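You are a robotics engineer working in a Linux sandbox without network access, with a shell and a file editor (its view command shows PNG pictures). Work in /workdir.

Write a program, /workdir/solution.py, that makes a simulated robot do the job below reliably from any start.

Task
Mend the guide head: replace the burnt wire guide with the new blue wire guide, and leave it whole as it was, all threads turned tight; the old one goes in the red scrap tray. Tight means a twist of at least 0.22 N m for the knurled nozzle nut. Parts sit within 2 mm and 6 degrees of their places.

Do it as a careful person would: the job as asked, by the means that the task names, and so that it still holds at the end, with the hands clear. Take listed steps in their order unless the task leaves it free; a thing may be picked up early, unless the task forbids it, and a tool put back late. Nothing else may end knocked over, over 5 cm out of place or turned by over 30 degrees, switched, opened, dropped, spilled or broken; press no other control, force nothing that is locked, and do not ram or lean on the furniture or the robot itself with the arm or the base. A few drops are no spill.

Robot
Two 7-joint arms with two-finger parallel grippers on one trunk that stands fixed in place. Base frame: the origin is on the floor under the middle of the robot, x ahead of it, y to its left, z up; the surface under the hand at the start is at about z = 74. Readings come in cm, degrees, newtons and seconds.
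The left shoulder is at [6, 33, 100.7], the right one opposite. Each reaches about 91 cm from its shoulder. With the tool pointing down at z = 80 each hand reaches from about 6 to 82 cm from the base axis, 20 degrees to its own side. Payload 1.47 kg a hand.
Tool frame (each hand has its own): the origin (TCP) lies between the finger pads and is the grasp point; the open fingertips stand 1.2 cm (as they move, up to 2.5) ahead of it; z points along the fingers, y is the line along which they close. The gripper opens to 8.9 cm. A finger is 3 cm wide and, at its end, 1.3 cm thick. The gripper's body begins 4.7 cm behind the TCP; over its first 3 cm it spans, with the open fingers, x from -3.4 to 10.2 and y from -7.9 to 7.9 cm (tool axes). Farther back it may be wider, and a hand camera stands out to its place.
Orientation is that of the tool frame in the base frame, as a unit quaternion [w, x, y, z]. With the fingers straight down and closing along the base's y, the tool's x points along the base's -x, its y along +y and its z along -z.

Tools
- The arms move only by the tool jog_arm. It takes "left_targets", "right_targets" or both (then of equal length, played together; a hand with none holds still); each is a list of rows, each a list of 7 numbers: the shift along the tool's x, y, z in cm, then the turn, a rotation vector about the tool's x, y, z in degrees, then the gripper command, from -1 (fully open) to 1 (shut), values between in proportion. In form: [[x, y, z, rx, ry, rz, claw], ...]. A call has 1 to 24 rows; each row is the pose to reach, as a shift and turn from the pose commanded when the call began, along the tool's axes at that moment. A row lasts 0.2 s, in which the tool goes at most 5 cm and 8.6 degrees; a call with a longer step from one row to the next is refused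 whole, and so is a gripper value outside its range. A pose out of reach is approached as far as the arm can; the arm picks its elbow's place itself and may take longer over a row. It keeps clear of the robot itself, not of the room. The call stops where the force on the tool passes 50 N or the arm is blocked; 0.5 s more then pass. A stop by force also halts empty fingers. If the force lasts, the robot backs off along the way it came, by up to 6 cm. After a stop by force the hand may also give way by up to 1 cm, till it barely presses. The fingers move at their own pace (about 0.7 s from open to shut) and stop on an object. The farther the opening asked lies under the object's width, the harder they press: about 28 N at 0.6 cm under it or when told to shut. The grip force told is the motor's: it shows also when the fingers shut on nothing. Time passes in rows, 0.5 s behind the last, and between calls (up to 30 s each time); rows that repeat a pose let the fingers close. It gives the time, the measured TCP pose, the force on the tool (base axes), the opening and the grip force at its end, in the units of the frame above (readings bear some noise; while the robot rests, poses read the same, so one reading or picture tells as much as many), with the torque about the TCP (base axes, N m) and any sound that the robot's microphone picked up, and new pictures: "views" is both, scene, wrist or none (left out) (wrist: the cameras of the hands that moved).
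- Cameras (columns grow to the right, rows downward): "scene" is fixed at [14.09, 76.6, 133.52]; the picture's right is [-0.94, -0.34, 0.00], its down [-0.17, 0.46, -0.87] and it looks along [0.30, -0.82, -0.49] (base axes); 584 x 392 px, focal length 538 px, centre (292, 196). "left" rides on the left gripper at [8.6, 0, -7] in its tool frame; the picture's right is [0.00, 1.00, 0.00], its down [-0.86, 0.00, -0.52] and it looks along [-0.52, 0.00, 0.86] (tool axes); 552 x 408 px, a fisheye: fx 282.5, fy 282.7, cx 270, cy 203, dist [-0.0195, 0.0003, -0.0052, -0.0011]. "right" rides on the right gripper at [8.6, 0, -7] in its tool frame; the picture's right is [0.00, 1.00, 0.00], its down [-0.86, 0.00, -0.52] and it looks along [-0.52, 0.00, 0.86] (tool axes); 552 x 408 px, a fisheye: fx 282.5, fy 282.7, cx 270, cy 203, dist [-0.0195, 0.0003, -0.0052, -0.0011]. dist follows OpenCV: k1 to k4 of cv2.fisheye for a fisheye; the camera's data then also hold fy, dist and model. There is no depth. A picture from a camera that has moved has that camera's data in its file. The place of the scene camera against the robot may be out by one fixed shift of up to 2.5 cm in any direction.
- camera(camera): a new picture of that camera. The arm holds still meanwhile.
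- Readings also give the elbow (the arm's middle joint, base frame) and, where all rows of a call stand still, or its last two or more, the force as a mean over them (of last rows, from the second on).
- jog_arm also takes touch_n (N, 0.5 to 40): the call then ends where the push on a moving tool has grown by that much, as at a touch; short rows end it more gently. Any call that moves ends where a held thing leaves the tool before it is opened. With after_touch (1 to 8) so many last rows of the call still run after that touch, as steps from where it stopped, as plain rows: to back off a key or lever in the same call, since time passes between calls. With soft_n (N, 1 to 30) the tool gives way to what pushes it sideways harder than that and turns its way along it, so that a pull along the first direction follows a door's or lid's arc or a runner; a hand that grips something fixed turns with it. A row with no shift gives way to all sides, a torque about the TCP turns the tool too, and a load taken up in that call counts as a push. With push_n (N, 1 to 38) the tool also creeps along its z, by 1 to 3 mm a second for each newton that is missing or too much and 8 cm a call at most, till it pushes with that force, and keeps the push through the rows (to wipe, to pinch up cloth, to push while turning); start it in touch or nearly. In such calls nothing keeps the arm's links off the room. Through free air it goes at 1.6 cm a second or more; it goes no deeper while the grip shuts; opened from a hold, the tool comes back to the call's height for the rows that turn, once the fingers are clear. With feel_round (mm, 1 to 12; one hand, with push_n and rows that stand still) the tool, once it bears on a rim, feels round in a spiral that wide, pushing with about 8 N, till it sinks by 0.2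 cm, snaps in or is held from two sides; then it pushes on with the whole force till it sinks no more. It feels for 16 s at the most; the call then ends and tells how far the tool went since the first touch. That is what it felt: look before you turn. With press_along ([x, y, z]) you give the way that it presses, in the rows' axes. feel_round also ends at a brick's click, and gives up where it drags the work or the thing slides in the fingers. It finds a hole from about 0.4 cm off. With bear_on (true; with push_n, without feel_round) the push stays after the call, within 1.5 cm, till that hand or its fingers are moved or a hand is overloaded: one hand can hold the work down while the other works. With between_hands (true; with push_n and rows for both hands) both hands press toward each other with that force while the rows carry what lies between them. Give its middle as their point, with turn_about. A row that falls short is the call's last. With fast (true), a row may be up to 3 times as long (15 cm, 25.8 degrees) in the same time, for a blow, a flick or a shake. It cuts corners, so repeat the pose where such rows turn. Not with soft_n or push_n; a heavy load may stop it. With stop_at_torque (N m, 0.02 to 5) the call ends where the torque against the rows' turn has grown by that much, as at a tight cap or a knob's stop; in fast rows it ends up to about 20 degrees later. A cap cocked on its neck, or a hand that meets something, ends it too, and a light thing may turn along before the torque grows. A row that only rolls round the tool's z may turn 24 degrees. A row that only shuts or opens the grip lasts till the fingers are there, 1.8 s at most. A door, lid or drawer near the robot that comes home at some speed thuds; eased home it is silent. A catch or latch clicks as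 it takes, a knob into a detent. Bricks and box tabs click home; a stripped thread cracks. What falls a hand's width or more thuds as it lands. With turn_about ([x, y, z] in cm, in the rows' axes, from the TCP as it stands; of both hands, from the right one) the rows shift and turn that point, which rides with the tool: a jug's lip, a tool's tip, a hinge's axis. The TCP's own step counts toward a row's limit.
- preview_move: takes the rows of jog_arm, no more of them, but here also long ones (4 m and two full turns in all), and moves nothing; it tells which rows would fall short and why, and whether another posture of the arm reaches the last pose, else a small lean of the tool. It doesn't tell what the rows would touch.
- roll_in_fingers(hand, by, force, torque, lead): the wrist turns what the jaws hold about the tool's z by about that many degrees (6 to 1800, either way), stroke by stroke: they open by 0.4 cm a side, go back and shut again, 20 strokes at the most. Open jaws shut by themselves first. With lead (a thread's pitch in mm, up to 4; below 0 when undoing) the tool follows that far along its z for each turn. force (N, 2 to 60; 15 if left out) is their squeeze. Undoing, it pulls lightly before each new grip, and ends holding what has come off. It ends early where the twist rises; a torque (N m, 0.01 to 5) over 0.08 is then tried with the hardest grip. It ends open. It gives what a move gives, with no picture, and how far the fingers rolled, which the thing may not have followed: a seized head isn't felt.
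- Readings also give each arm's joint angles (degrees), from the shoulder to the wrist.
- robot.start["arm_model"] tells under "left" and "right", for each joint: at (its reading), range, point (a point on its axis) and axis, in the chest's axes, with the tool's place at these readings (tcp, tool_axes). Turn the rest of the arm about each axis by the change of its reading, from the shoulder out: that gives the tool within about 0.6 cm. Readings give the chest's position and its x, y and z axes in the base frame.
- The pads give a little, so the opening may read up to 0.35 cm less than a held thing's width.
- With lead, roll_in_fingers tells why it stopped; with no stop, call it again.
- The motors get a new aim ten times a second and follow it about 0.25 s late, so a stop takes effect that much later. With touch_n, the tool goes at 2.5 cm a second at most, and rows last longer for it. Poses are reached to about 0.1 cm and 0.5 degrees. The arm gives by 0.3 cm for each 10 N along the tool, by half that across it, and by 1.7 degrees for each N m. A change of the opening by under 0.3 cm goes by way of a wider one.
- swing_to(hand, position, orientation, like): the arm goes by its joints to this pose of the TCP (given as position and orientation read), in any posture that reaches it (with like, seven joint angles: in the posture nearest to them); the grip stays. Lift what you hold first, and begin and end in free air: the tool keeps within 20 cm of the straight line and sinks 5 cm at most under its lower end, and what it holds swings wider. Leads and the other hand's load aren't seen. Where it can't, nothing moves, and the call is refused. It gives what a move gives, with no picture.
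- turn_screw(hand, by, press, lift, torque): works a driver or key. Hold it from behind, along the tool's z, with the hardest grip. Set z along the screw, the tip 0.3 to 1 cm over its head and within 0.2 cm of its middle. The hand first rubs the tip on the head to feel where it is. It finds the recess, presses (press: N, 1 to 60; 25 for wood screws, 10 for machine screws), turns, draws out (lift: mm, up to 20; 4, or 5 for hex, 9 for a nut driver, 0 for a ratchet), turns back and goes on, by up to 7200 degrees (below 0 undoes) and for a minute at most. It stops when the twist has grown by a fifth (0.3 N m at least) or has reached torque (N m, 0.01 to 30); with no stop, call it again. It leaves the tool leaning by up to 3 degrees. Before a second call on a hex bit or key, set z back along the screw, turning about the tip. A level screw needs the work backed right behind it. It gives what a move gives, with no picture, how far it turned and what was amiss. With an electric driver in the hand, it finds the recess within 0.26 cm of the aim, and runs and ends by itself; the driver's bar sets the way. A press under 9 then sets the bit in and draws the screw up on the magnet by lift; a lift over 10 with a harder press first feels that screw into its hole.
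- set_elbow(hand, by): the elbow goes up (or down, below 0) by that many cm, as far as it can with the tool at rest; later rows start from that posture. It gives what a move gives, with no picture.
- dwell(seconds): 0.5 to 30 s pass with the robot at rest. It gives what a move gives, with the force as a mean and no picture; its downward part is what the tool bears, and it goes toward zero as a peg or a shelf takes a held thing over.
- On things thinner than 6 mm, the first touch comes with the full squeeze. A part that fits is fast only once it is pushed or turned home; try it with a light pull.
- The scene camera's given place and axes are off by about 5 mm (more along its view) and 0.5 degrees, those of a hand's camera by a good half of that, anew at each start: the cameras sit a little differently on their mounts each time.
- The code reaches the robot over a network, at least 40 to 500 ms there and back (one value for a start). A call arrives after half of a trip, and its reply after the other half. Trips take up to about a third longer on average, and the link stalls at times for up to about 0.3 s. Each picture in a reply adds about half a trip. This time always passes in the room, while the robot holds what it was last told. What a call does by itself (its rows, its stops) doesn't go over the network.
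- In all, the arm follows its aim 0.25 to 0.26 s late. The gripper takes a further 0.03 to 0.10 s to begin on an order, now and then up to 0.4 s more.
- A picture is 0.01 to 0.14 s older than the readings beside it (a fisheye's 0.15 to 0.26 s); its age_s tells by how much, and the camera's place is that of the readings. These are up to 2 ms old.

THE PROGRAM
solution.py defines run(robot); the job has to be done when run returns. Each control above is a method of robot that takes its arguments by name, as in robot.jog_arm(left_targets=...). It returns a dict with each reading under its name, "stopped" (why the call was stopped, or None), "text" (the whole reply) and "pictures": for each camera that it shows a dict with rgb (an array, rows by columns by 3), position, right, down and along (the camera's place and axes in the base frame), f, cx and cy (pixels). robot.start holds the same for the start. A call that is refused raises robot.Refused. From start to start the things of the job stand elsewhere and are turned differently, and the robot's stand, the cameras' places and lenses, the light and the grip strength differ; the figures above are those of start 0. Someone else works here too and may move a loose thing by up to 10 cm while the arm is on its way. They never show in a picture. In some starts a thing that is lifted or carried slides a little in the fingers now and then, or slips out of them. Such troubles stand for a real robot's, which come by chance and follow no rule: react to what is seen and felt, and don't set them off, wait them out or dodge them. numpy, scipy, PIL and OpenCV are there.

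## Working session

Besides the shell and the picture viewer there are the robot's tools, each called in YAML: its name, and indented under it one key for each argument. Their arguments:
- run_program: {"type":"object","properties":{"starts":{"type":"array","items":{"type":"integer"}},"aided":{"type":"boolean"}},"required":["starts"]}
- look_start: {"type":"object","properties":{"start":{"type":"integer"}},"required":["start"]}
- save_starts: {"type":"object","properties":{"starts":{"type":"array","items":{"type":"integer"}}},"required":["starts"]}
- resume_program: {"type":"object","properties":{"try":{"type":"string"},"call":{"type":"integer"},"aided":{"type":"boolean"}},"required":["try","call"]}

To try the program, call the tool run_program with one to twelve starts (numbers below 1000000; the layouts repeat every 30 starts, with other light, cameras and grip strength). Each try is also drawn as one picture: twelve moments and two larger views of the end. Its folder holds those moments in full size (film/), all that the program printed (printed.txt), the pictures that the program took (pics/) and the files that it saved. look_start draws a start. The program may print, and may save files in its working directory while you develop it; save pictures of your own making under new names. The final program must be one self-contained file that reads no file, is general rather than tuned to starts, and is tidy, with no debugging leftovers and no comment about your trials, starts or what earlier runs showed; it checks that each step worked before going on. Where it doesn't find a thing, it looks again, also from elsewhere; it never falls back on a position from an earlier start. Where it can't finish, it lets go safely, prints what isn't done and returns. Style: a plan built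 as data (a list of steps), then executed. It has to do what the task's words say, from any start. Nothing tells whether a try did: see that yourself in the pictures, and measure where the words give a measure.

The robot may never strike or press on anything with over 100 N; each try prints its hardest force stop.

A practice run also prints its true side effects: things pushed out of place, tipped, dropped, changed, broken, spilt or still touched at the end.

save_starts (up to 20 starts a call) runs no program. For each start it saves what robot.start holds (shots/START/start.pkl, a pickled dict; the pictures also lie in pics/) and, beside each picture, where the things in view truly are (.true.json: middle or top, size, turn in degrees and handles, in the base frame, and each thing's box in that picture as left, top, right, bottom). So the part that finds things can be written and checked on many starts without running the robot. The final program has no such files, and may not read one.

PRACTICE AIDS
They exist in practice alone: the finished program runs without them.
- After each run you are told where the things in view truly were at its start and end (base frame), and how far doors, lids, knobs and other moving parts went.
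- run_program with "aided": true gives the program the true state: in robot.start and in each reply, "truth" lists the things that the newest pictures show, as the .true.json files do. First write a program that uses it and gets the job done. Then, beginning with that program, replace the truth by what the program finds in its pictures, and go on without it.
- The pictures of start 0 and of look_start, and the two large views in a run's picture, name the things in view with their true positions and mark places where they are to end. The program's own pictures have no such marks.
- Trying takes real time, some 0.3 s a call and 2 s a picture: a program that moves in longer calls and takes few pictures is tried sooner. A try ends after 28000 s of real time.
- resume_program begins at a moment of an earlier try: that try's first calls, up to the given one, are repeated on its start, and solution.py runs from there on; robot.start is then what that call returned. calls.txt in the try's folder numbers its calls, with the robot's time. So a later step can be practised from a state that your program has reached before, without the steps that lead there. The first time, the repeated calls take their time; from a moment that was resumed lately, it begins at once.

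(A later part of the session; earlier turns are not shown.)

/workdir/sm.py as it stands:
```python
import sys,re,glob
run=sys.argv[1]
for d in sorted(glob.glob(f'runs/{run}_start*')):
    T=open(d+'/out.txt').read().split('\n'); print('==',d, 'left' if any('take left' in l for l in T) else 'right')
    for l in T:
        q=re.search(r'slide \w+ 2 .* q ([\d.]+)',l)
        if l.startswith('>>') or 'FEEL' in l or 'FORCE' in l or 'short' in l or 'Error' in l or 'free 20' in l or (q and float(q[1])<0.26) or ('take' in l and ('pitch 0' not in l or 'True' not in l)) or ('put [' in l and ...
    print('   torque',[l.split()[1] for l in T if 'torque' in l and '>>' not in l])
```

run_program:
  starts: [27,3,11,14,19,24,5,6]
  aided: true

```text
start 27: the program ran to its end; ended at 1423 s after 857 calls; force stops 0; side effects: none; picture: runs/027_start27/film.png
truly, at the start (base frame, cm): blue wire guide middle [54.0, -10.7, 76.4], turned 76.0 degrees; jet nozzle middle [38.0, -2.0, 85.3], turned -90.0 degrees; knurled nozzle nut middle [38.0, -2.0, 83.3], turned -90.0 degrees; red scrap tray top [51.5, -25.0, 75.4], turned -136.0 degrees; guide head middle [38.0, -2.0, 78.9], turned -90.0 degrees; guide kit board middle [42.0, -2.0, 75.4], turned -90.0 degrees; red scrap tray middle [51.5, -25.0, 76.2], turned -136.0 degrees; blue parts case middle [34.0, -51.0, 74.8], turned -8.0 degrees; red parts case middle [48.0, -50.5, 74.8], turned 7.0 degrees
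truly, at the end (base frame, cm): blue wire guide middle [38.0, -2.0, 82.8], turned 169.0 degrees; retaining ring middle [38.0, -2.0, 83.3], turned -91.0 degrees; jet nozzle middle [38.0, -2.0, 85.3], turned -80.0 degrees; knurled nozzle nut middle [38.0, -2.0, 83.3], turned 115.0 degrees; burnt wire guide middle [51.7, -25.2, 76.8], turned -99.0 degrees; red scrap tray top [51.5, -25.0, 75.4], turned -136.0 degrees; guide head middle [38.0, -2.0, 78.9], turned -91.0 degrees; guide kit board middle [42.0, -2.0, 75.4], turned -90.0 degrees; red scrap tray middle [51.5, -25.0, 76.2], turned -136.0 degrees
truly, parts that move: brown mailer left inner wall turns from 90 (shut) to 0 (open) degrees: 0 at the start, 0 to 0 on the way, 0 at the end; brown mailer left wall top turns from 90 (shut) to 0 (open) degrees: 0 at the start, 0 to 0 on the way, 0 at the end; brown mailer left front ear turns from 90 (shut) to 0 (open) degrees: -0 at the start, -0 to -0 on the way, -0 at the end; brown mailer left outer wall turns from 90 (shut) to 0 (open) degrees: -0 at the start, -0 to -0 on the way, -0 at the end
set aside nozzle nut: the part left the fingers
set aside nozzle nut: forced
scrap burnt wire guide: the part left the fingers
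fit nozzle nut: the part left the fingers
fit nozzle nut: the part left the fingers
The nut bears 0.31 N m.
Done: the new guide is in the head and the burnt one in the tray.

start 3: the program ran to its end; ended at 923 s after 482 calls; force stops 0; side effects: none; picture: runs/027_start3/film.png
truly, at the start (base frame, cm): blue wire guide middle [68.6, 3.1, 76.4], turned -23.0 degrees; jet nozzle middle [67.2, -6.4, 85.3], turned -45.0 degrees; knurled nozzle nut middle [67.2, -6.4, 83.3], turned -45.0 degrees; red scrap tray top [81.7, 2.0, 75.4], turned -57.0 degrees
truly, at the end (base frame, cm): blue wire guide middle [68.6, 3.1, 76.4], turned -23.0 degrees; retaining ring middle [48.2, 3.2, 75.5], turned -121.0 degrees; jet nozzle middle [54.7, -3.3, 76.4], turned -130.0 degrees; knurled nozzle nut middle [59.8, 11.9, 76.3], turned 64.0 degrees; burnt wire guide middle [56.7, 4.0, 76.0], turned -20.0 degrees; red scrap tray top [81.9, 2.2, 75.4], turned -59.0 degrees; guide head middle [67.2, -6.4, 78.9], turned -45.0 degrees; guide kit board middle [70.0, -3.5, 75.4], turned -45.0 degrees; red scrap tray middle [81.9, 2.2, 76.2], turned -59.0 degrees
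survey: the head is out of reach
set aside nozzle nut: the part left the fingers
set aside retaining ring: forced
set aside retaining ring: the head is out of reach
scrap burnt wire guide: the part left the fingers
scrap burnt wire guide: the red tray is out of reach
scrap burnt wire guide: the head is out of reach
scrap burnt wire guide: the red tray is out of reach
scrap burnt wire guide: the head is out of reach
scrap burnt wire guide: the red tray is out of reach
scrap burnt wire guide: the head is out of reach
scrap burnt wire guide: the red tray is out of reach
Not done: scrap burnt wire guide; fit blue wire guide; fit retaining ring; fit jet nozzle; fit nozzle nut; tighten nozzle nut

start 11: the program ran to its end; ended at 1805 s after 887 calls; force stops 0; side effects: none; picture: runs/027_start11/film.png
truly, at the start (base frame, cm): blue wire guide middle [47.0, -10.8, 76.4], turned -144.0 degrees; jet nozzle middle [33.0, 8.0, 85.3], turned -90.0 degrees; knurled nozzle nut middle [33.0, 8.0, 83.3], turned -90.0 degrees; red scrap tray top [34.4, -9.0, 75.4], turned 168.0 degrees; red scrap tray middle [34.4, -9.0, 76.2], turned 168.0 degrees; guide head middle [33.0, 8.0, 78.9], turned -90.0 degrees; guide head leaflet middle [68.4, -1.7, 87.3], turned -96.0 degrees; red parts case middle [43.0, -40.5, 74.8], turned 7.0 degrees; guide kit board middle [37.0, 8.0, 75.4], turned -90.0 degrees; blue parts case middle [29.0, -41.0, 74.8], turned -8.0 degrees
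truly, at the end (base frame, cm): retaining ring middle [33.0, 8.1, 83.3], turned 140.0 degrees; jet nozzle middle [33.0, 8.1, 85.3], turned 3.0 degrees; knurled nozzle nut middle [46.9, 6.9, 76.3], turned 60.0 degrees; burnt wire guide middle [34.4, -9.1, 76.8], turned 162.0 degrees; red scrap tray top [34.4, -9.0, 75.4], turned 168.0 degrees; guide head middle [33.0, 8.0, 78.9], turned -90.0 degrees; guide kit board middle [37.0, 8.0, 75.4], turned -90.0 degrees; guide head leaflet middle [68.5, -1.7, 87.3], turned -96.0 degrees; red scrap tray middle [34.4, -9.0, 76.2], turned 168.0 degrees; blue parts case middle [29.0, -41.0, 74.8], turned -8.0 degrees; brown mailer left inner wall middle [33.1, -52.6, 74.1], turned to 0.0 degrees (shut 90.0, open 0.0); brown mailer left wall top middle [33.1, -55.8, 74.1], turned to 0.0 degrees (shut 90.0, open 0.0); red parts case middle [43.0, -40.5, 74.8], turned 7.0 degrees; brown mailer left outer wall middle [33.1, -59.0, 74.1], turned to -0.0 degrees (shut 90.0, open 0.0); brown mailer left front ear middle [25.1, -60.0, 74.1], turned to -0.0 degrees (shut 90.0, open 0.0); brown mailer left back ear middle [41.1, -59.9, 74.1], turned to 0.0 degrees (shut 90.0, open 0.0)
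truly, parts that move: brown mailer left inner wall turns from 90 (shut) to 0 (open) degrees: 0 at the start, 0 to 0 on the way, 0 at the end; brown mailer left wall top turns from 90 (shut) to 0 (open) degrees: 0 at the start, 0 to 0 on the way, 0 at the end; brown mailer left outer wall turns from 90 (shut) to 0 (open) degrees: -0 at the start, -0 to -0 on the way, -0 at the end; brown mailer left front ear turns from 90 (shut) to 0 (open) degrees: -0 at the start, -0 to -0 on the way, -0 at the end; brown mailer left back ear turns from 90 (shut) to 0 (open) degrees: 0 at the start, 0 to 0 on the way, 0 at the end; brown mailer front wall turns from 90 (shut) to 0 (open) degrees: -0 at the start, -0 to -0 on the way, -0 at the end; brown mailer left lid wing turns from 90 (shut) to 0 (open) degrees: 0 at the start, 0 to 0 on the way, 0 at the end
fit blue wire guide: the blue wire guide is not where it was
fit blue wire guide: forced
fit blue wire guide: the part left the fingers
fit blue wire guide: the part left the fingers
fit nozzle nut: the part left the fingers
fit nozzle nut: the part left the fingers
fit nozzle nut: the part left the fingers
fit nozzle nut: the part left the fingers
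Not done: fit nozzle nut; tighten nozzle nut

start 14: the program ran to its end; ended at 1136 s after 667 calls; force stops 0; side effects: none; picture: runs/027_start14/film.png
truly, at the start (base frame, cm): blue wire guide middle [45.8, 5.8, 76.4], turned -39.0 degrees; jet nozzle middle [38.0, 8.0, 85.3], turned -90.0 degrees; knurled nozzle nut middle [38.0, 8.0, 83.3], turned -90.0 degrees; red scrap tray top [46.6, -15.6, 75.4], turned -145.0 degrees; guide head middle [38.0, 8.0, 78.9], turned -90.0 degrees; red scrap tray middle [46.6, -15.6, 76.2], turned -145.0 degrees; guide kit board middle [42.0, 8.0, 75.4], turned -90.0 degrees
truly, at the end (base frame, cm): blue wire guide middle [38.0, 7.9, 82.8], turned 89.0 degrees; retaining ring middle [38.0, 8.0, 83.3], turned 177.0 degrees; jet nozzle middle [38.0, 7.9, 85.3], turned 162.0 degrees; knurled nozzle nut middle [38.0, 7.9, 83.3], turned 114.0 degrees; burnt wire guide middle [46.6, -15.8, 76.8], turned -150.0 degrees; red scrap tray top [46.6, -15.6, 75.4], turned -145.0 degrees; guide head middle [38.0, 7.9, 78.9], turned -91.0 degrees; guide kit board middle [42.0, 8.0, 75.4], turned -90.0 degrees; red scrap tray middle [46.6, -15.6, 76.2], turned -145.0 degrees; guide head leaflet middle [72.7, 4.0, 87.3], turned -88.0 degrees
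truly, parts that move: brown mailer left inner wall turns from 90 (shut) to 0 (open) degrees: 0 at the start, 0 to 0 on the way, 0 at the end; brown mailer left wall top turns from 90 (shut) to 0 (open) degrees: 0 at the start, 0 to 0 on the way, 0 at the end; brown mailer left front ear turns from 90 (shut) to 0 (open) degrees: -0 at the start, -0 to -0 on the way, -0 at the end; brown mailer left outer wall turns from 90 (shut) to 0 (open) degrees: -0 at the start, -0 to -0 on the way, -0 at the end; brown mailer left back ear turns from 90 (shut) to 0 (open) degrees: 0 at the start, 0 to 0 on the way, 0 at the end; brown mailer front wall turns from 90 (shut) to 0 (open) degrees: -0 at the start, -0 to -0 on the way, -0 at the end
scrap burnt wire guide: forced
fit blue wire guide: the part left the fingers
fit nozzle nut: the part left the fingers
The nut bears 0.34 N m.
Done: the new guide is in the head and the burnt one in the tray.

start 19: the program ran to its end; ended at 1595 s after 879 calls; force stops 0; side effects: none; picture: runs/027_start19/film.png
truly, at the start (base frame, cm): blue wire guide middle [45.9, -17.1, 76.4], turned 167.0 degrees; jet nozzle middle [38.0, 3.0, 85.3], turned -90.0 degrees; knurled nozzle nut middle [38.0, 3.0, 83.3], turned -90.0 degrees; red scrap tray top [36.0, -14.0, 75.4], turned -90.0 degrees; red scrap tray middle [36.0, -14.0, 76.2], turned -90.0 degrees; guide head middle [38.0, 3.0, 78.9], turned -90.0 degrees; guide kit board middle [42.0, 3.0, 75.4], turned -90.0 degrees; red parts case middle [48.0, -45.5, 74.8], turned 7.0 degrees; blue parts case middle [34.0, -46.0, 74.8], turned -8.0 degrees; guide head leaflet middle [74.0, -2.1, 87.3], turned -89.0 degrees
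truly, at the end (base frame, cm): jet nozzle middle [38.0, 3.1, 85.3], turned -94.0 degrees; knurled nozzle nut middle [37.9, 3.0, 83.3], turned 57.0 degrees; burnt wire guide middle [36.1, -14.3, 76.4], turned 118.0 degrees; red scrap tray top [36.0, -14.0, 75.4], turned -90.0 degrees; guide head middle [37.9, 3.0, 78.9], turned -93.0 degrees; guide kit board middle [42.0, 3.0, 75.4], turned -90.0 degrees; red scrap tray middle [36.0, -14.0, 76.2], turned -90.0 degrees; blue parts case middle [34.0, -46.0, 74.8], turned -8.0 degrees; brown mailer left inner wall middle [38.1, -57.6, 74.1], turned to 0.0 degrees (shut 90.0, open 0.0); guide head leaflet middle [74.0, -2.1, 87.3], turned -89.0 degrees; brown mailer left wall top middle [38.1, -60.7, 74.1], turned to 0.0 degrees (shut 90.0, open 0.0); red parts case middle [48.0, -45.5, 74.8], turned 7.0 degrees; brown mailer left front ear middle [30.1, -65.0, 74.1], turned to -0.0 degrees (shut 90.0, open 0.0); brown mailer left outer wall middle [38.1, -64.0, 74.1], turned to -0.0 degrees (shut 90.0, open 0.0); brown mailer left back ear middle [46.1, -64.9, 74.1], turned to 0.0 degrees (shut 90.0, open 0.0)
truly, parts that move: brown mailer left inner wall turns from 90 (shut) to 0 (open) degrees: 0 at the start, 0 to 0 on the way, 0 at the end; brown mailer left wall top turns from 90 (shut) to 0 (open) degrees: 0 at the start, 0 to 0 on the way, 0 at the end; brown mailer left front ear turns from 90 (shut) to 0 (open) degrees: -0 at the start, -0 to -0 on the way, -0 at the end; brown mailer left outer wall turns from 90 (shut) to 0 (open) degrees: -0 at the start, -0 to -0 on the way, -0 at the end; brown mailer left back ear turns from 90 (shut) to 0 (open) degrees: 0 at the start, 0 to 0 on the way, 0 at the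 end; brown mailer left lid wing turns from 90 (shut) to 0 (open) degrees: 0 at the start, 0 to 0 on the way, 0 at the end
scrap burnt wire guide: the part left the fingers
fit retaining ring: the part left the fingers
The nut bears 0.29 N m.
Done: the new guide is in the head and the burnt one in the tray.

start 24: the program ran to its end; ended at 1681 s after 985 calls; force stops 0; side effects: none; picture: runs/027_start24/film.png
truly, at the start (base frame, cm): blue wire guide middle [56.2, -1.0, 76.4], turned 102.0 degrees; jet nozzle middle [53.0, 8.0, 85.3], turned -90.0 degrees; knurled nozzle nut middle [53.0, 8.0, 83.3], turned -90.0 degrees; red scrap tray top [51.0, -9.0, 75.4], turned -90.0 degrees; guide head middle [53.0, 8.0, 78.9], turned -90.0 degrees; guide kit board middle [57.0, 8.0, 75.4], turned -90.0 degrees; red scrap tray middle [51.0, -9.0, 76.2], turned -90.0 degrees
truly, at the end (base frame, cm): retaining ring middle [52.9, 7.9, 83.3], turned -153.0 degrees; jet nozzle middle [53.0, 7.9, 85.3], turned 140.0 degrees; knurled nozzle nut middle [52.9, 7.9, 83.3], turned 92.0 degrees; burnt wire guide middle [51.1, -9.1, 76.8], turned -60.0 degrees; red scrap tray top [51.0, -9.0, 75.4], turned -90.0 degrees; guide head middle [52.9, 7.9, 78.9], turned -92.0 degrees; guide kit board middle [57.0, 8.0, 75.4], turned -90.0 degrees; red scrap tray middle [51.0, -9.0, 76.2], turned -90.0 degrees; guide head leaflet middle [87.9, 8.0, 87.3], turned -79.0 degrees
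truly, parts that move: brown mailer left front ear turns from 90 (shut) to 0 (open) degrees: -0 at the start, -0 to -0 on the way, -0 at the end; brown mailer left inner wall turns from 90 (shut) to 0 (open) degrees: 0 at the start, 0 to 0 on the way, 0 at the end
set aside nozzle nut: the part left the fingers
scrap burnt wire guide: forced
fit blue wire guide: the part left the fingers
The nut bears 0.27 N m.
Done: the new guide is in the head and the burnt one in the tray.

start 5: the program ran to its end; ended at 1125 s after 795 calls; force stops 0; side effects: none; picture: runs/027_start5/film.png
truly, at the start (base frame, cm): blue wire guide middle [45.5, 8.2, 76.4], turned -2.0 degrees; jet nozzle middle [33.0, 8.0, 85.3], turned -90.0 degrees; knurled nozzle nut middle [33.0, 8.0, 83.3], turned -90.0 degrees; red scrap tray top [42.6, -14.9, 75.4], turned -127.0 degrees; red scrap tray middle [42.6, -14.9, 76.2], turned -127.0 degrees; guide head middle [33.0, 8.0, 78.9], turned -90.0 degrees; guide kit board middle [37.0, 8.0, 75.4], turned -90.0 degrees; guide head leaflet middle [69.0, 20.0, 87.3], turned -84.0 degrees
truly, at the end (base frame, cm): jet nozzle middle [32.9, 8.1, 85.3], turned 28.0 degrees; knurled nozzle nut middle [32.9, 8.0, 83.3], turned -3.0 degrees; burnt wire guide middle [42.7, -15.2, 76.8], turned 37.0 degrees; red scrap tray top [42.6, -14.9, 75.4], turned -127.0 degrees; guide head middle [32.9, 8.0, 78.9], turned -91.0 degrees; guide kit board middle [37.0, 8.0, 75.4], turned -90.0 degrees; red scrap tray middle [42.6, -14.9, 76.2], turned -127.0 degrees; blue parts case middle [29.0, -41.0, 74.8], turned -8.0 degrees; brown mailer left inner wall middle [33.1, -52.6, 74.1], turned to 0.0 degrees (shut 90.0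, open 0.0); brown mailer left wall top middle [33.1, -55.8, 74.1], turned to 0.0 degrees (shut 90.0, open 0.0); red parts case middle [43.0, -40.5, 74.8], turned 7.0 degrees; brown mailer left outer wall middle [33.1, -59.0, 74.1], turned to -0.0 degrees (shut 90.0, open 0.0); brown mailer left front ear middle [25.1, -60.0, 74.1], turned to -0.0 degrees (shut 90.0, open 0.0); guide head leaflet middle [69.0, 20.0, 87.3], turned -84.0 degrees; brown mailer left back ear middle [41.1, -59.9, 74.1], turned to 0.0 degrees (shut 90.0, open 0.0); brown mailer front wall middle [25.0, -71.0, 74.1], turned to -0.0 degrees (shut 90.0, open 0.0)
truly, parts that move: brown mailer left inner wall turns from 90 (shut) to 0 (open) degrees: 0 at the start, 0 to 0 on the way, 0 at the end; brown mailer left wall top turns from 90 (shut) to 0 (open) degrees: 0 at the start, 0 to 0 on the way, 0 at the end; brown mailer left outer wall turns from 90 (shut) to 0 (open) degrees: -0 at the start, -0 to -0 on the way, -0 at the end; brown mailer left front ear turns from 90 (shut) to 0 (open) degrees: -0 at the start, -0 to -0 on the way, -0 at the end; brown mailer left back ear turns from 90 (shut) to 0 (open) degrees: 0 at the start, 0 to 0 on the way, 0 at the end; brown mailer front wall turns from 90 (shut) to 0 (open) degrees: -0 at the start, -0 to -0 on the way, -0 at the end; brown mailer left lid wing turns from 90 (shut) to 0 (open) degrees: 0 at the start, 0 to 0 on the way, 0 at the end
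set aside jet nozzle: the part left the fingers
set aside retaining ring: forced
The nut bears 0.33 N m.
Done: the new guide is in the head and the burnt one in the tray.

start 6: the program ran to its end; ended at 1509 s after 868 calls; force stops 0; side effects: none; picture: runs/027_start6/film.png
truly, at the start (base frame, cm): blue wire guide middle [53.1, -0.9, 76.4], turned -175.0 degrees; jet nozzle middle [38.0, 3.0, 85.3], turned -90.0 degrees; knurled nozzle nut middle [38.0, 3.0, 83.3], turned -90.0 degrees; red scrap tray top [36.5, -10.6, 75.4], turned -86.0 degrees; guide head middle [38.0, 3.0, 78.9], turned -90.0 degrees; red scrap tray middle [36.5, -10.6, 76.2], turned -86.0 degrees; guide kit board middle [42.0, 3.0, 75.4], turned -90.0 degrees
truly, at the end (base frame, cm): blue wire guide middle [38.1, 3.0, 82.8], turned -165.0 degrees; jet nozzle middle [38.0, 3.0, 85.3], turned -115.0 degrees; knurled nozzle nut middle [38.1, 3.0, 83.3], turned -154.0 degrees; burnt wire guide middle [36.4, -10.7, 76.8], turned -87.0 degrees; red scrap tray top [36.5, -10.6, 75.4], turned -86.0 degrees; guide head middle [38.1, 3.0, 78.9], turned -92.0 degrees; guide kit board middle [42.0, 3.0, 75.4], turned -90.0 degrees; red scrap tray middle [36.5, -10.6, 76.2], turned -86.0 degrees; guide head leaflet middle [74.7, 1.0, 87.3], turned -79.0 degrees
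truly, parts that move: brown mailer left inner wall turns from 90 (shut) to 0 (open) degrees: 0 at the start, 0 to 0 on the way, 0 at the end; brown mailer left wall top turns from 90 (shut) to 0 (open) degrees: 0 at the start, 0 to 0 on the way, 0 at the end; brown mailer left front ear turns from 90 (shut) to 0 (open) degrees: -0 at the start, -0 to -0 on the way, -0 at the end; brown mailer left outer wall turns from 90 (shut) to 0 (open) degrees: -0 at the start, -0 to -0 on the way, -0 at the end; brown mailer left back ear turns from 90 (shut) to 0 (open) degrees: 0 at the start, 0 to 0 on the way, 0 at the end
set aside jet nozzle: forced
fit retaining ring: the part left the fingers
fit jet nozzle: the part left the fingers
The nut bears 0.36 N m.
Done: the new guide is in the head and the burnt one in the tray.
```

```bash
cd /workdir && ls && ls src dev && wc -l src/*.py && python3 sm.py 027
```

```text
bench.pkl
bench.py
benchres.pkl
bend.py
cl.py
cov.py
cr.py
cs.py
dev
ev.py
jp.py
lc.py
lg.py
lp.py
mend.py
mkbench.py
mont.py
o1.py
o2.py
o3.py
o4.py
pics
rr.py
runs
shots
sl.py
sm.py
solution.py
src
src_v1
src_v2
start0
t1.py
t2.py
t3.py
t4.py
t5.py
tab.py
vv.py
dev:
d1.py
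drops.py
e1.py
e2.py
elbow.py
geo.py
harness.py
lib0.py
reach.py
sw.py
tq.py
wt.py

src:
1_data.py
2_vision.py
3_arm.py
4_map.py
5_job.py
build.sh
  157 src/1_data.py
  308 src/2_vision.py
  232 src/3_arm.py
  268 src/4_map.py
  577 src/5_job.py
 1542 total
== runs/027_start11 left
   WEIGH 7 True [0. 0. 0.] [-0.8 -0.6  0.3]
   WEIGH 12 True [0. 0. 0.] [-1.2  0.3  0.5]
    [188] slide guide 2 1.50 q 0.01 moved [-1.43  1.32  0.  ] err [3.55 4.63 0.46] true tilt 77
>> fit blue wire guide: the blue wire guide is not where it was
>> fit blue wire guide: forced
  [233] take left [ 42.77 -13.56  77.99] twist 265.84 pitch 5 put -62.00 True open 3.59 cost 3.26
  [250] put [44.67 23.6  78.13] twist 291.94 pitch -62.00
   DROP 252 blue wire guide row 11 of 18 [44.52 20.73 83.35]
>> fit blue wire guide: the part left the fingers
  [284] take left [44.24 22.38 77.85] twist 278.82 pitch 15 put -59.91 True open 3.59 cost -0.68
  [300] put [41.93 25.32 77.64] twist 47.83 pitch -59.91
>> fit blue wire guide: the part left the fingers
  [374] take left [40.09 24.93 77.82] twist 316.90 pitch 10 put -62.00 True open 2.80 cost 0.64
  [391] put [41.98 25.61 77.61] twist 47.76 pitch -62.00
   DROP 556 nozzle nut row 9 of 16 [33.74  5.31 91.94]
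>> fit nozzle nut: the part left the fingers
  [585] take left [54.86 -7.99 76.59] twist 34.62 pitch 20 put 33.00 False open 6.06 cost 37.14
    [599] slide nut 2 0.60 q 0.24 moved [-0.07  0.03  0.  ] err [-0.28  0.01  0.09] true tilt 180
  [606] put [44.3   7.71 78.33] twist 275.42 pitch 33.00
>> fit nozzle nut: the part left the fingers
  [646] take left [ 54.08 -10.69  76.7 ] twist 35.09 pitch 15 put 33.00 False open 5.23 cost 33.93
    [660] slide nut 2 0.60 q 0.16 moved [0.28 0.02 0.  ] err [-0.06  0.03  0.1 ] true tilt 180
  [667] put [44.82  8.69 78.16] twist 274.05 pitch 33.00
>> fit nozzle nut: the part left the fingers
  [701] take left [43.65  6.32 77.74] twist 274.86 pitch 30 put -59.31 False open 5.99 cost 21.11
  [721] put [44.91  5.48 77.47] twist 108.28 pitch -59.31
  [744] take left [44.67  4.7  78.53] twist 288.83 pitch 30 put -61.07 True open 5.99 cost 0.10
  [758] put [45.05  9.13 77.44] twist 93.44 pitch -61.07
  [781] take left [44.13  7.33 77.79] twist 274.84 pitch 30 put -59.28 False open 6.04 cost 20.12
  [798] put [44.91  5.48 77.47] twist 108.28 pitch -59.28
  [821] take left [44.85  5.3  78.2 ] twist 288.69 pitch 30 put -60.92 True open 5.99 cost 0.10
  [837] put [44.93  8.9  77.58] twist 93.76 pitch -60.92
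  [864] take left [44.54  8.82 77.58] twist 289.07 pitch 30 put -58.75 False open 6.03 cost 20.10
  [880] put [44.8   9.48 78.11] twist 108.23 pitch -58.75
>> fit nozzle nut: the part left the fingers
>> Not done: fit nozzle nut; tighten nozzle nut
   torque []
== runs/027_start14 left
>> scrap burnt wire guide: forced
   DROP 221 blue wire guide row 1 of 8 [41.54  8.13 89.79]
>> fit blue wire guide: the part left the fingers
  [249] take right [49.47  8.03 77.65] twist 125.24 pitch 0 put 0.00 False open 4.70 cost 39.79
    [258] slide guide 2 0.60 q 0.25 moved [-0.02  0.03  0.  ] err [-0.06 -0.02  0.02] true tilt 77
  [287] take right [49.34  3.59 78.09] twist 224.12 pitch -35 put 33.00 True open 3.59 cost 4.91
    [296] slide guide 2 0.60 q 0.24 moved [0.02 0.   0.  ] err [-0.02 -0.02  0.01] true tilt 77
  [302] put [33.02 20.96 77.97] twist 228.66 pitch 33.00
   DROP 459 nozzle nut row 3 of 10 [49.51 12.55 91.88]
>> fit nozzle nut: the part left the fingers
>> The nut bears 0.34 N m.
>> Done: the new guide is in the head and the burnt one in the tray.
   torque ['0.34']
== runs/027_start19 left
   DROP 171 burnt wire guide row 4 of 11 [ 36.46 -11.38  88.61]
>> scrap burnt wire guide: the part left the fingers
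  [199] take left [ 31.21 -31.08  76.65] twist 243.96 pitch 0 put 0.00 False open 4.69 cost 38.59
   DROP 295 retaining ring row 0 of 13 [48.38 11.4  89.72]
>> fit retaining ring: the part left the fingers
>> The nut bears 0.29 N m.
>> Done: the new guide is in the head and the burnt one in the tray.
   torque ['0.25', '0.29']
== runs/027_start24 left
   DROP 87 nozzle nut row 8 of 15 [64.49  9.75 90.73]
>> set aside nozzle nut: the part left the fingers
>> scrap burnt wire guide: forced
  [209] put [46.25 19.54 79.42] twist 109.96 pitch -0.14
   DROP 300 blue wire guide row 1 of 8 [56.21 -1.02 87.12]
>> fit blue wire guide: the part left the fingers
  [371] take right [63.3  18.88 77.77] twist 140.18 pitch -20 put -20.00 True open 4.80 cost 0.58
  [385] put [61.16  0.48 77.87] twist 65.32 pitch -20.00
  [488] take right [64.33  9.71 77.67] twist 200.05 pitch -5 put -5.00 True open 6.10 cost -1.37
  [504] put [46.06 20.69 77.76] twist 215.09 pitch -5.00
>> The nut bears 0.27 N m.
>> Done: the new guide is in the head and the burnt one in the tray.
   torque ['0.27', '0.24']
== runs/027_start27 left
   DROP 87 nozzle nut row 3 of 10 [47.21 -2.01 90.7 ]
>> set aside nozzle nut: the part left the fingers
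    [127] slide nut 2 0.60 q 0.20 moved [-0.07  0.    0.  ] err [-0.08 -0.03 -0.09] true tilt 0
>> set aside nozzle nut: forced
  [132] put [49.46 -2.01 77.66] twist 215.01 pitch 0.35
   DROP 268 burnt wire guide row 6 of 13 [ 48.65 -19.99  88.65]
>> scrap burnt wire guide: the part left the fingers
>> fit nozzle nut: the part left the fingers
  [487] take right [51.47 -1.99 77.98] twist 125.18 pitch 30 put -58.91 False open 5.99 cost 19.69
  [507] put [50.01  0.41 77.47] twist 108.37 pitch -58.91
  [529] take right [49.19  2.63 78.52] twist 110.23 pitch 30 put -60.34 True open 6.00 cost 0.65
  [544] put [49.9   0.72 77.45] twist 108.69 pitch -60.34
>> fit nozzle nut: the part left the fingers
>> The nut bears 0.31 N m.
>> Done: the new guide is in the head and the burnt one in the tray.
   torque ['0.31']
== runs/027_start3 right
>> survey: the head is out of reach
   WEIGH 7 True [0.01 0.   0.  ] [ 0.3  0.  -0.5]
   WEIGH 12 True [0.   0.01 0.01] [-1.7 -2.   0. ]
>> set aside nozzle nut: the part left the fingers
>> set aside retaining ring: forced
>> set aside retaining ring: the head is out of reach
   DROP 236 burnt wire guide row 9 of 17 [74.77 -2.01 88.65]
>> scrap burnt wire guide: the part left the fingers
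  [265] take right [74.32  5.86 77.8 ] twist 49.29 pitch 30 put 30.00 False open 4.70 cost 43.37
>> scrap burnt wire guide: the red tray is out of reach
  [279] put [56.7   4.25 78.02] twist 65.19 pitch 29.58
>> scrap burnt wire guide: the head is out of reach
  [325] take right [56.71  4.65 77.74] twist 319.20 pitch 5 put -62.00 True open 3.60 cost 0.67
>> scrap burnt wire guide: the red tray is out of reach
  [340] put [57.    4.59 77.78] twist 320.27 pitch 4.89
>> scrap burnt wire guide: the head is out of reach
  [383] take right [56.63  2.95 78.  ] twist 320.31 pitch 10 put -62.00 True open 3.60 cost 4.11
>> scrap burnt wire guide: the red tray is out of reach
  [400] put [57.89  4.73 78.08] twist 184.91 pitch 10.07
>> scrap burnt wire guide: the head is out of reach
  [446] take right [56.79  4.15 77.83] twist 185.59 pitch 15 put -60.84 True open 3.60 cost -0.91
>> scrap burnt wire guide: the red tray is out of reach
  [460] put [56.78  4.06 77.86] twist 185.01 pitch 15.14
>> Not done: scrap burnt wire guide; fit blue wire guide; fit retaining ring; fit jet nozzle; fit nozzle nut; tighten nozzle nut
   torque []
== runs/027_start5 left
   WEIGH 7 True [0. 0. 0.] [-0.1  1.7 -0.7]
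   WEIGH 12 True [-0.01  0.    0.  ] [ 1.   2.9 -0.4]
   DROP 133 jet nozzle row 4 of 11 [32.99 17.28 88.55]
>> set aside jet nozzle: the part left the fingers
  [163] take right [33.17 17.46 77.33] twist 155.45 pitch 0 put 0.00 False open 4.80 cost 39.85
>> set aside retaining ring: forced
  [216] put [44.44 15.8  77.71] twist 80.06 pitch -0.24
   DROP 218 retaining ring row 0 of 7 [35.16  9.63 88.41]
>> The nut bears 0.33 N m.
>> Done: the new guide is in the head and the burnt one in the tray.
   torque ['0.28', '0.33']
== runs/027_start6 left
>> set aside jet nozzle: forced
      FEEL ROUND
   DROP 273 retaining ring row 2 of 9 [46.17 15.36 87.11]
>> fit retaining ring: the part left the fingers
   DROP 359 jet nozzle row 3 of 10 [40.79  5.55 89.72]
>> fit jet nozzle: the part left the fingers
>> The nut bears 0.36 N m.
>> Done: the new guide is in the head and the burnt one in the tray.
   torque ['0.30', '0.36']
```

```bash
cd /workdir && cat src/1_data.py src/3_arm.py
```

```text
"""Replaces the burnt wire guide of the guide head with the new blue one.

Lengths are in cm and angles in degrees. A part's pose is the middle of its foot and the
direction of its axis, both in the base frame.
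"""
from collections import Counter
from contextlib import suppress
from dataclasses import dataclass
from functools import cached_property, lru_cache
from itertools import chain, islice

import cv2
import numpy as np
from scipy import ndimage
from scipy.optimize import least_squares
from scipy.spatial.transform import Rotation

UP = np.array([0.0, 0.0, 1.0])
LEVEL = np.eye(3)[:2]

# Colours as (mean, spread) of log brightness against the board, log red/green, log blue/green.
COLOURS = {
    "board": ((0.0, -0.15, 0.12), (0.45, 0.06, 0.06)),
    "bench": ((0.05, -0.12, -0.13), (0.45, 0.06, 0.06)),
    "red": ((-0.7, 1.0, 0.0), (0.7, 0.3, 0.2)),
    "black": ((-1.2, -0.03, 0.07), (0.45, 0.12, 0.1)),
    "white": ((0.3, 0.0, -0.03), (0.4, 0.05, 0.05)),
    "brass": ((0.1, 0.16, -0.6), (0.7, 0.12, 0.22)),
    "steel": ((0.1, -0.03, 0.02), (0.6, 0.08, 0.08)),
    "blue": ((-0.35, -0.35, 0.55), (0.5, 0.18, 0.15)),
    "burnt": ((-0.85, 0.3, -0.2), (0.45, 0.16, 0.12)),
}


@dataclass(eq=False)
class Part:
    """A turned part.

    `outline` runs from the foot outward and up, as (radius, height, colour of the next face).
    Standing, the part is gripped where it is `width` wide, with the fingertips `grip_height`
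    over its foot. In the head its foot is `seat_height` over the board, and on the way there it
    has to be on the axis from `entry_depth` above.
    """
    name: str
    outline: tuple
    colour: str
    width: float
    grip_height: float
    seat_height: float
    entry_depth: float

    @property
    def height(self):
        return max(z for _, z, _ in self.outline)

    @property
    def radius(self):
        return max(r for r, _, _ in self.outline)

    @property
    def tipping_angle(self):
        return np.degrees(np.arctan2(self.outline[1][0], self.height / 2))

    @cached_property
    def section(self):
        """The solid's half section as a mask in steps of 0.02 cm, with an empty border."""
        mask = np.zeros((160, 130), np.uint8)
        corners = np.array([(r / 0.02, z / 0.02 + 2) for r, z, _ in self.outline])
        cv2.fillPoly(mask, [corners.round().astype(np.int32)], 1)
        return cv2.erode(mask, np.ones((5, 5), np.uint8)) > 0


def guide_outline(body, band):
    return ((0, 0, body), (0.68, 0, body), (0.68, 1.4, body), (1.0, 1.4, body), (1.0, 1.7, body),
            (0.66, 1.7, body), (0.66, 2.06, band), (0.66, 2.8, body), (0.4, 2.9, band),
            (0, 2.9, None))


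NUT = Part("nozzle nut",
           ((1.65, 0, "black"), (2.2, 0, "black"), (2.2, 2.46, "black"), (1.23, 2.46, "black"),
            (1.23, 2.3, "black"), (1.65, 2.3, "black")),
           "black", width=4.5, grip_height=0.35, seat_height=7.0, entry_depth=2.2)
NOZZLE = Part("jet nozzle",
              ((0.75, 0, "white"), (1.6, 0, "white"), (1.6, 0.28, "white"), (1.2, 0.28, "white"),
               (1.2, 1.7, "white"), (0.55, 2.8, "white"), (0.27, 2.8, None), (0.27, 1.0, None)),
              "white", width=2.4, grip_height=0.5, seat_height=8.9, entry_depth=0.4)
RING = Part("retaining ring",
            ((1.05, 0, "brass"), (1.6, 0, "brass"), (1.6, 1.1, "brass"), (0.7, 1.1, None),
             (0.7, 0.35, "brass"), (1.05, 0.35, None)),
            "brass", width=3.2, grip_height=0.2, seat_height=7.8, entry_depth=1.5)
OLD_GUIDE = Part("burnt wire guide", guide_outline("burnt", "burnt"),
                 "burnt", width=1.3, grip_height=1.9, seat_height=6.4, entry_depth=1.4)
NEW_GUIDE = Part("blue wire guide", guide_outline("steel", "blue"),
                 "blue", width=1.3, grip_height=1.9, seat_height=6.4, entry_depth=1.4)

# Round marks of the head: place from the middle of its foot, and (radius, shade) outward.
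SCREW = ((0.2, 0.0), (0.46, 1.0), (0.68, 0.1))
HOLE = ((0.27, 0.0), (0.5, 1.0))
HEAD_MARKS = (
    [(np.array([3.8 * a, 5.31 * b, 1.44]), SCREW) for a in (-1, 1) for b in (-1, 1)]
    + [(np.array([2.1 * a, 2.6 * b, 6.21]), HOLE) for a in (-1, 1) for b in (-1, 1)])
ORIFICE = (np.array([0.0, 0.0, 11.7]), ((0.3, 0.0), (0.52, 1.0)))
# Blocks that make up the head: half width, half length, height.
HEAD_BLOCKS = ((5.0, 6.5, 1.3), (3.6, 4.1, 2.1), (1.1, 6.1, 5.0), (3.0, 3.5, 6.2), (1.5, 1.5, 7.8))

PLAN = [
    ("survey",),
    ("locate", NEW_GUIDE),
    ("unscrew", NUT),
    ("set_aside", NUT),
    ("set_aside", NOZZLE),
    ("set_aside", RING),
    ("scrap", OLD_GUIDE),
    ("fit", NEW_GUIDE),
    ("fit", RING),
    ("fit", NOZZLE),
    ("fit", NUT),
    ("tighten", NUT),
]


class Trouble(Exception):
    """A step went wrong. It is tried again, or the plan goes back to the step `redo`."""

    def __init__(self, reason, redo=None):
        super().__init__(reason)
        self.redo = redo


class OutOfReach(Trouble):
    """The working arm cannot do a step; the other arm takes over."""


def unit(vector):
    return vector / np.linalg.norm(vector, axis=-1, keepdims=True)


def turn_z(angle):
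    cos, sin = np.cos(np.radians(angle)), np.sin(np.radians(angle))
    return np.array([[cos, -sin, 0], [sin, cos, 0], [0, 0, 1]])


def angle_between(a, b):
    return np.degrees(np.arccos(np.clip(a @ b, -1, 1)))


@dataclass
class Pose:
    foot: np.ndarray
    axis: np.ndarray

    def at(self, height):
        return self.foot + height * self.axis

    @property
    def tilt(self):
        return angle_between(self.axis, UP)


FULL_OPENING = 8.9
THREAD_PITCH = 0.15
UPPER_ARM, FOREARM = 29.8, 36.5
LONGEST_STRETCH = 64.5


def fingertip_reach(opening):
    """How far the fingertips stand ahead of the TCP."""
    return np.interp(opening, (0, 2, 3.2, 4.4, 5.5, 7, 8.9), (2.45, 2.52, 2.48, 2.36, 2.2, 1.87, 1.2))


def heading(yaw):
    return turn_z(yaw)[:, 0]


@dataclass
class Stance:
    """A tool pose with the fingers closing level.

    The camera looks toward `yaw`; a positive `pitch` swings the fingers that way and the camera down.
    """
    position: np.ndarray
    yaw: float
    pitch: float = 0.0

    @cached_property
    def axes(self):
        cos, sin = np.cos(np.radians(self.pitch)), np.sin(np.radians(self.pitch))
        return turn_z(self.yaw) @ np.array([[-cos, 0, sin], [0, 1, 0], [-sin, 0, -cos]])

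    @property
    def wrist(self):
        return self.position - 24.7 * self.axes[:, 2]

    def shifted(self, shift):
        return Stance(self.position + shift, self.yaw, self.pitch)

    def at_height(self, z):
        return self.shifted((z - self.position[2]) * UP)

    def toward(self, other, share):
        return Stance(self.position + share * (other.position - self.position),
                      self.yaw + share * (other.yaw - self.yaw),
                      self.pitch + share * (other.pitch - self.pitch))


class Arm:
    """One arm with its gripper and camera."""

    def __init__(self, robot, side):
        self.robot = robot
        self.side = side
        self.sign = 1 if side == "left" else -1
        self.shoulder = np.array([6.0, 33.0 * self.sign, 100.7])
        self.reading = robot.start
        self.opening = FULL_OPENING
        self.held_width = None
        self.first_view = View(robot.start["pictures"][side], self.position, np.zeros(6))
        offset = self.first_view.picture["position"] - self.position
        self.mount = np.r_[self.first_view.given_axes @ offset, 0, 0, 0]
        self.first_view.place(self.mount)
        self.board_colour = self.first_view.balance()

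    def read(self, name):
        return np.array(self.reading[f"{self.side}_{name}"], float)

    @property
    def position(self):
        return self.read("position")

    @property
    def axes(self):
        return Rotation.from_quat(np.roll(self.read("orientation"), -1)).as_matrix()

    @property
    def stance(self):
        """The measured pose, with the yaw counted through the wrist's own turn."""
        _, across, along = self.axes.T
        yaw = np.degrees(np.arctan2(-across[0], across[1]))
        pitch = np.degrees(np.arctan2(along @ heading(yaw), -along[2]))
        by_wrist = self.yaw_for(self.position, self.read("joint angles")[-1] + 180)
        return Stance(self.position, yaw + 360 * round((by_wrist - yaw) / 360), pitch)

    def yaw_for(self, position, twist):
        """The yaw at which the wrist is `twist` degrees into its range of one full turn."""
        x, y, _ = position - self.shoulder
        return np.degrees(np.arctan2(y, x)) + self.sign * twist

    def twist(self, stance):
        return self.sign * (stance.yaw - self.yaw_for(stance.position, 0)) % 360

    def over(self, position, twist=50, pitch=0.0):
        return Stance(position, self.yaw_for(position, twist), pitch)

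    def span(self, stance):
        """The way from the shoulder to the wrist's middle, which lies beside the tool's z."""
        along, span = stance.axes[:, 2], stance.wrist - self.shoulder
        return span - 7.6 * unit(span - (span @ along) * along)

    def stretch(self, stance):
        return np.linalg.norm(self.span(stance))

    def bend(self, stance):
        """How far the tool hangs down from the forearm's line; near 0 the wrist flips over."""
        span, stretch, along = self.span(stance), self.stretch(stance), stance.axes[:, 2]
        droop = np.arccos((FOREARM ** 2 + stretch ** 2 - UPPER_ARM ** 2) / (2 * FOREARM * stretch))
        outward = np.arctan2(along @ unit(span * (1, 1, 0)), -along[2])
        return np.degrees(np.arccos(-span[2] / stretch) - droop - outward)

    def reaches(self, stance):
        """Whether the hand can come down to a stance from above, clear of the robot's body."""
        stretches = [self.stretch(stance.shifted(lift * UP)) for lift in (0, 6)]
        return (min(stretches) > 18 and max(stretches) < LONGEST_STRETCH and self.bend(stance) > 10
                and stance.wrist[0] > 15 and 25 < self.twist(stance) < 325)

    def share_in_reach(self, points):
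        distances = np.linalg.norm((points - self.shoulder)[:, :2], axis=1)
        return np.mean((distances > 28) & (distances < 70))

    def within_reach(self, stance):
        """The stance, drawn toward the shoulder as far as needed."""
        inward = unit((self.shoulder - stance.position) * (1, 1, 0))
        for _ in range(6):
            stance = stance.shifted(max(self.stretch(stance) - LONGEST_STRETCH, 0) * inward)
        return stance

    def jog(self, rows, views="none", **options):
        """Plays rows of shift and turn; tells whether the hand met something."""
        claw = 1 - 2 * self.opening / FULL_OPENING
        targets = {f"{self.side}_targets": [[*map(float, row), float(claw)] for row in rows]}
        self.reading = self.robot.jog_arm(**targets, views=views, **options)
        stop = self.reading["stopped"] or ""
        lost = "left the tool" in stop
        if self.held_width and (lost or self.read("width") < self.held_width - 0.3):
            self.reading = self.robot.dwell(seconds=2)
            self.held_width = float(self.read("width")) if self.read("width") > 0.5 else None
            raise Trouble(f"the part {'shifted in' if self.held_width else 'left'} the fingers")
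        if lost:  # The late report of a loss that the opening has already shown.
            return self.jog(rows, views, **options)
        return bool(stop)

    def look(self):
        self.jog(np.zeros((1, 6)), views="wrist")
        return View(self.reading["pictures"][self.side], self.position, self.mount, self.board_colour)

    def set_opening(self, opening):
        self.held_width = None
        if opening != self.opening:
            self.opening = min(opening, FULL_OPENING)
            self.jog(np.zeros((1, 6)))

    def grip(self, narrowest, widest):
        """Shuts the fingers and checks the width of what they hold."""
        before = self.opening
        self.set_opening(0)
        self.jog(np.zeros((2, 6)))
        if not narrowest - 0.35 < self.read("width") < widest + 0.25:
            self.set_opening(before)
            raise Trouble("the fingers did not close on the part")
        self.held_width = float(self.read("width"))

    def unwound(self, stance):
        """The same pose with its yaw inside the wrist's range."""
        return Stance(stance.position, self.yaw_for(stance.position, self.twist(stance)), stance.pitch)

    def rows_to(self, goal, step):
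        """The first rows of the straight way to `goal`, and whether they are all of it."""
        start, axes, goal = self.stance, self.axes, self.unwound(goal)
        error = Rotation.from_matrix(start.axes.T @ axes).as_rotvec()
        turn = np.hypot(goal.yaw - start.yaw, goal.pitch - start.pitch) + np.degrees(np.linalg.norm(error))
        count = int(max(np.linalg.norm(goal.position - start.position) / step, turn / 8)) + 1
        rows = []
        for share in np.arange(1, min(count, 22) + 1) / count:
            stance = self.within_reach(start.toward(goal, share))
            turned = Rotation.from_matrix(axes.T @ stance.axes) * Rotation.from_rotvec(error * (1 - share))
            rows.append([*(stance.position - start.position) @ axes, *turned.as_rotvec(degrees=True)])
        return rows, count <= 22

    def feel_to(self, goal, step=0.15, force=4):
        """Moves slowly toward `goal`; tells whether something was touched on the way."""
        for _ in range(20):
            rows, complete = self.rows_to(goal, step)
            if self.jog(rows, touch_n=force):
                return True
            if complete:
                break
        return False

    def move(self, goal, tolerance=0.6):
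        """Moves through free air and checks the arrival, unless `tolerance` is None."""
        for _ in range(6):
            rows, complete = self.rows_to(goal, 3.0)
            if self.jog(rows + rows[-1:]):
                raise Trouble("the arm met something on its way")
            if complete:
                break
        if tolerance is None:
            return
        for _ in range(4):
            if np.linalg.norm(self.position - goal.position) < tolerance:
                break
            rows, _ = self.rows_to(goal, 1.0)
            self.jog(rows + rows[-1:])
        turned = Rotation.from_matrix(self.axes.T @ goal.axes).magnitude()
        if np.linalg.norm(self.position - goal.position) > 0.6 or np.degrees(turned) > 4:
            raise Trouble("the arm fell short of its goal")

    def roll(self, angle, step, lead=0.0, **options):
        """Turns the tool about its z, following a thread of pitch `lead`."""
        angles = np.linspace(0, angle, int(np.ceil(abs(angle) / step)) + 1)[1:]
        return self.jog([[0, 0, lead * turned / 360, 0, 0, turned] for turned in angles], **options)

    @property
    def contorted(self):
        """Whether the elbow has wandered far aside or the wrist has flipped over."""
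        joints = self.read("joint angles")
        return abs(joints[2]) > 50 or abs(joints[4]) > 100 or joints[5] < 0

    def swing_elbow_up(self):
        """Swings to the posture with the elbow over the line from shoulder to wrist."""
        twist = np.clip(self.twist(self.stance), 45, 300)
        goal = self.within_reach(self.over(self.position, twist))
        orientation = np.roll(Rotation.from_matrix(goal.axes).as_quat(), 1)
        joints = np.array([self.yaw_for(goal.position, 0), 0, 0, 100, 0, 80, twist - 180])
        with suppress(self.robot.Refused):
            self.reading = self.robot.swing_to(hand=self.side, position=goal.position.tolist(),
                                               orientation=orientation.tolist(), like=joints.tolist())

    def rest(self):
        self.move(self.over(np.array([28.0, 45.0 * self.sign, 110.0])), tolerance=None)
```

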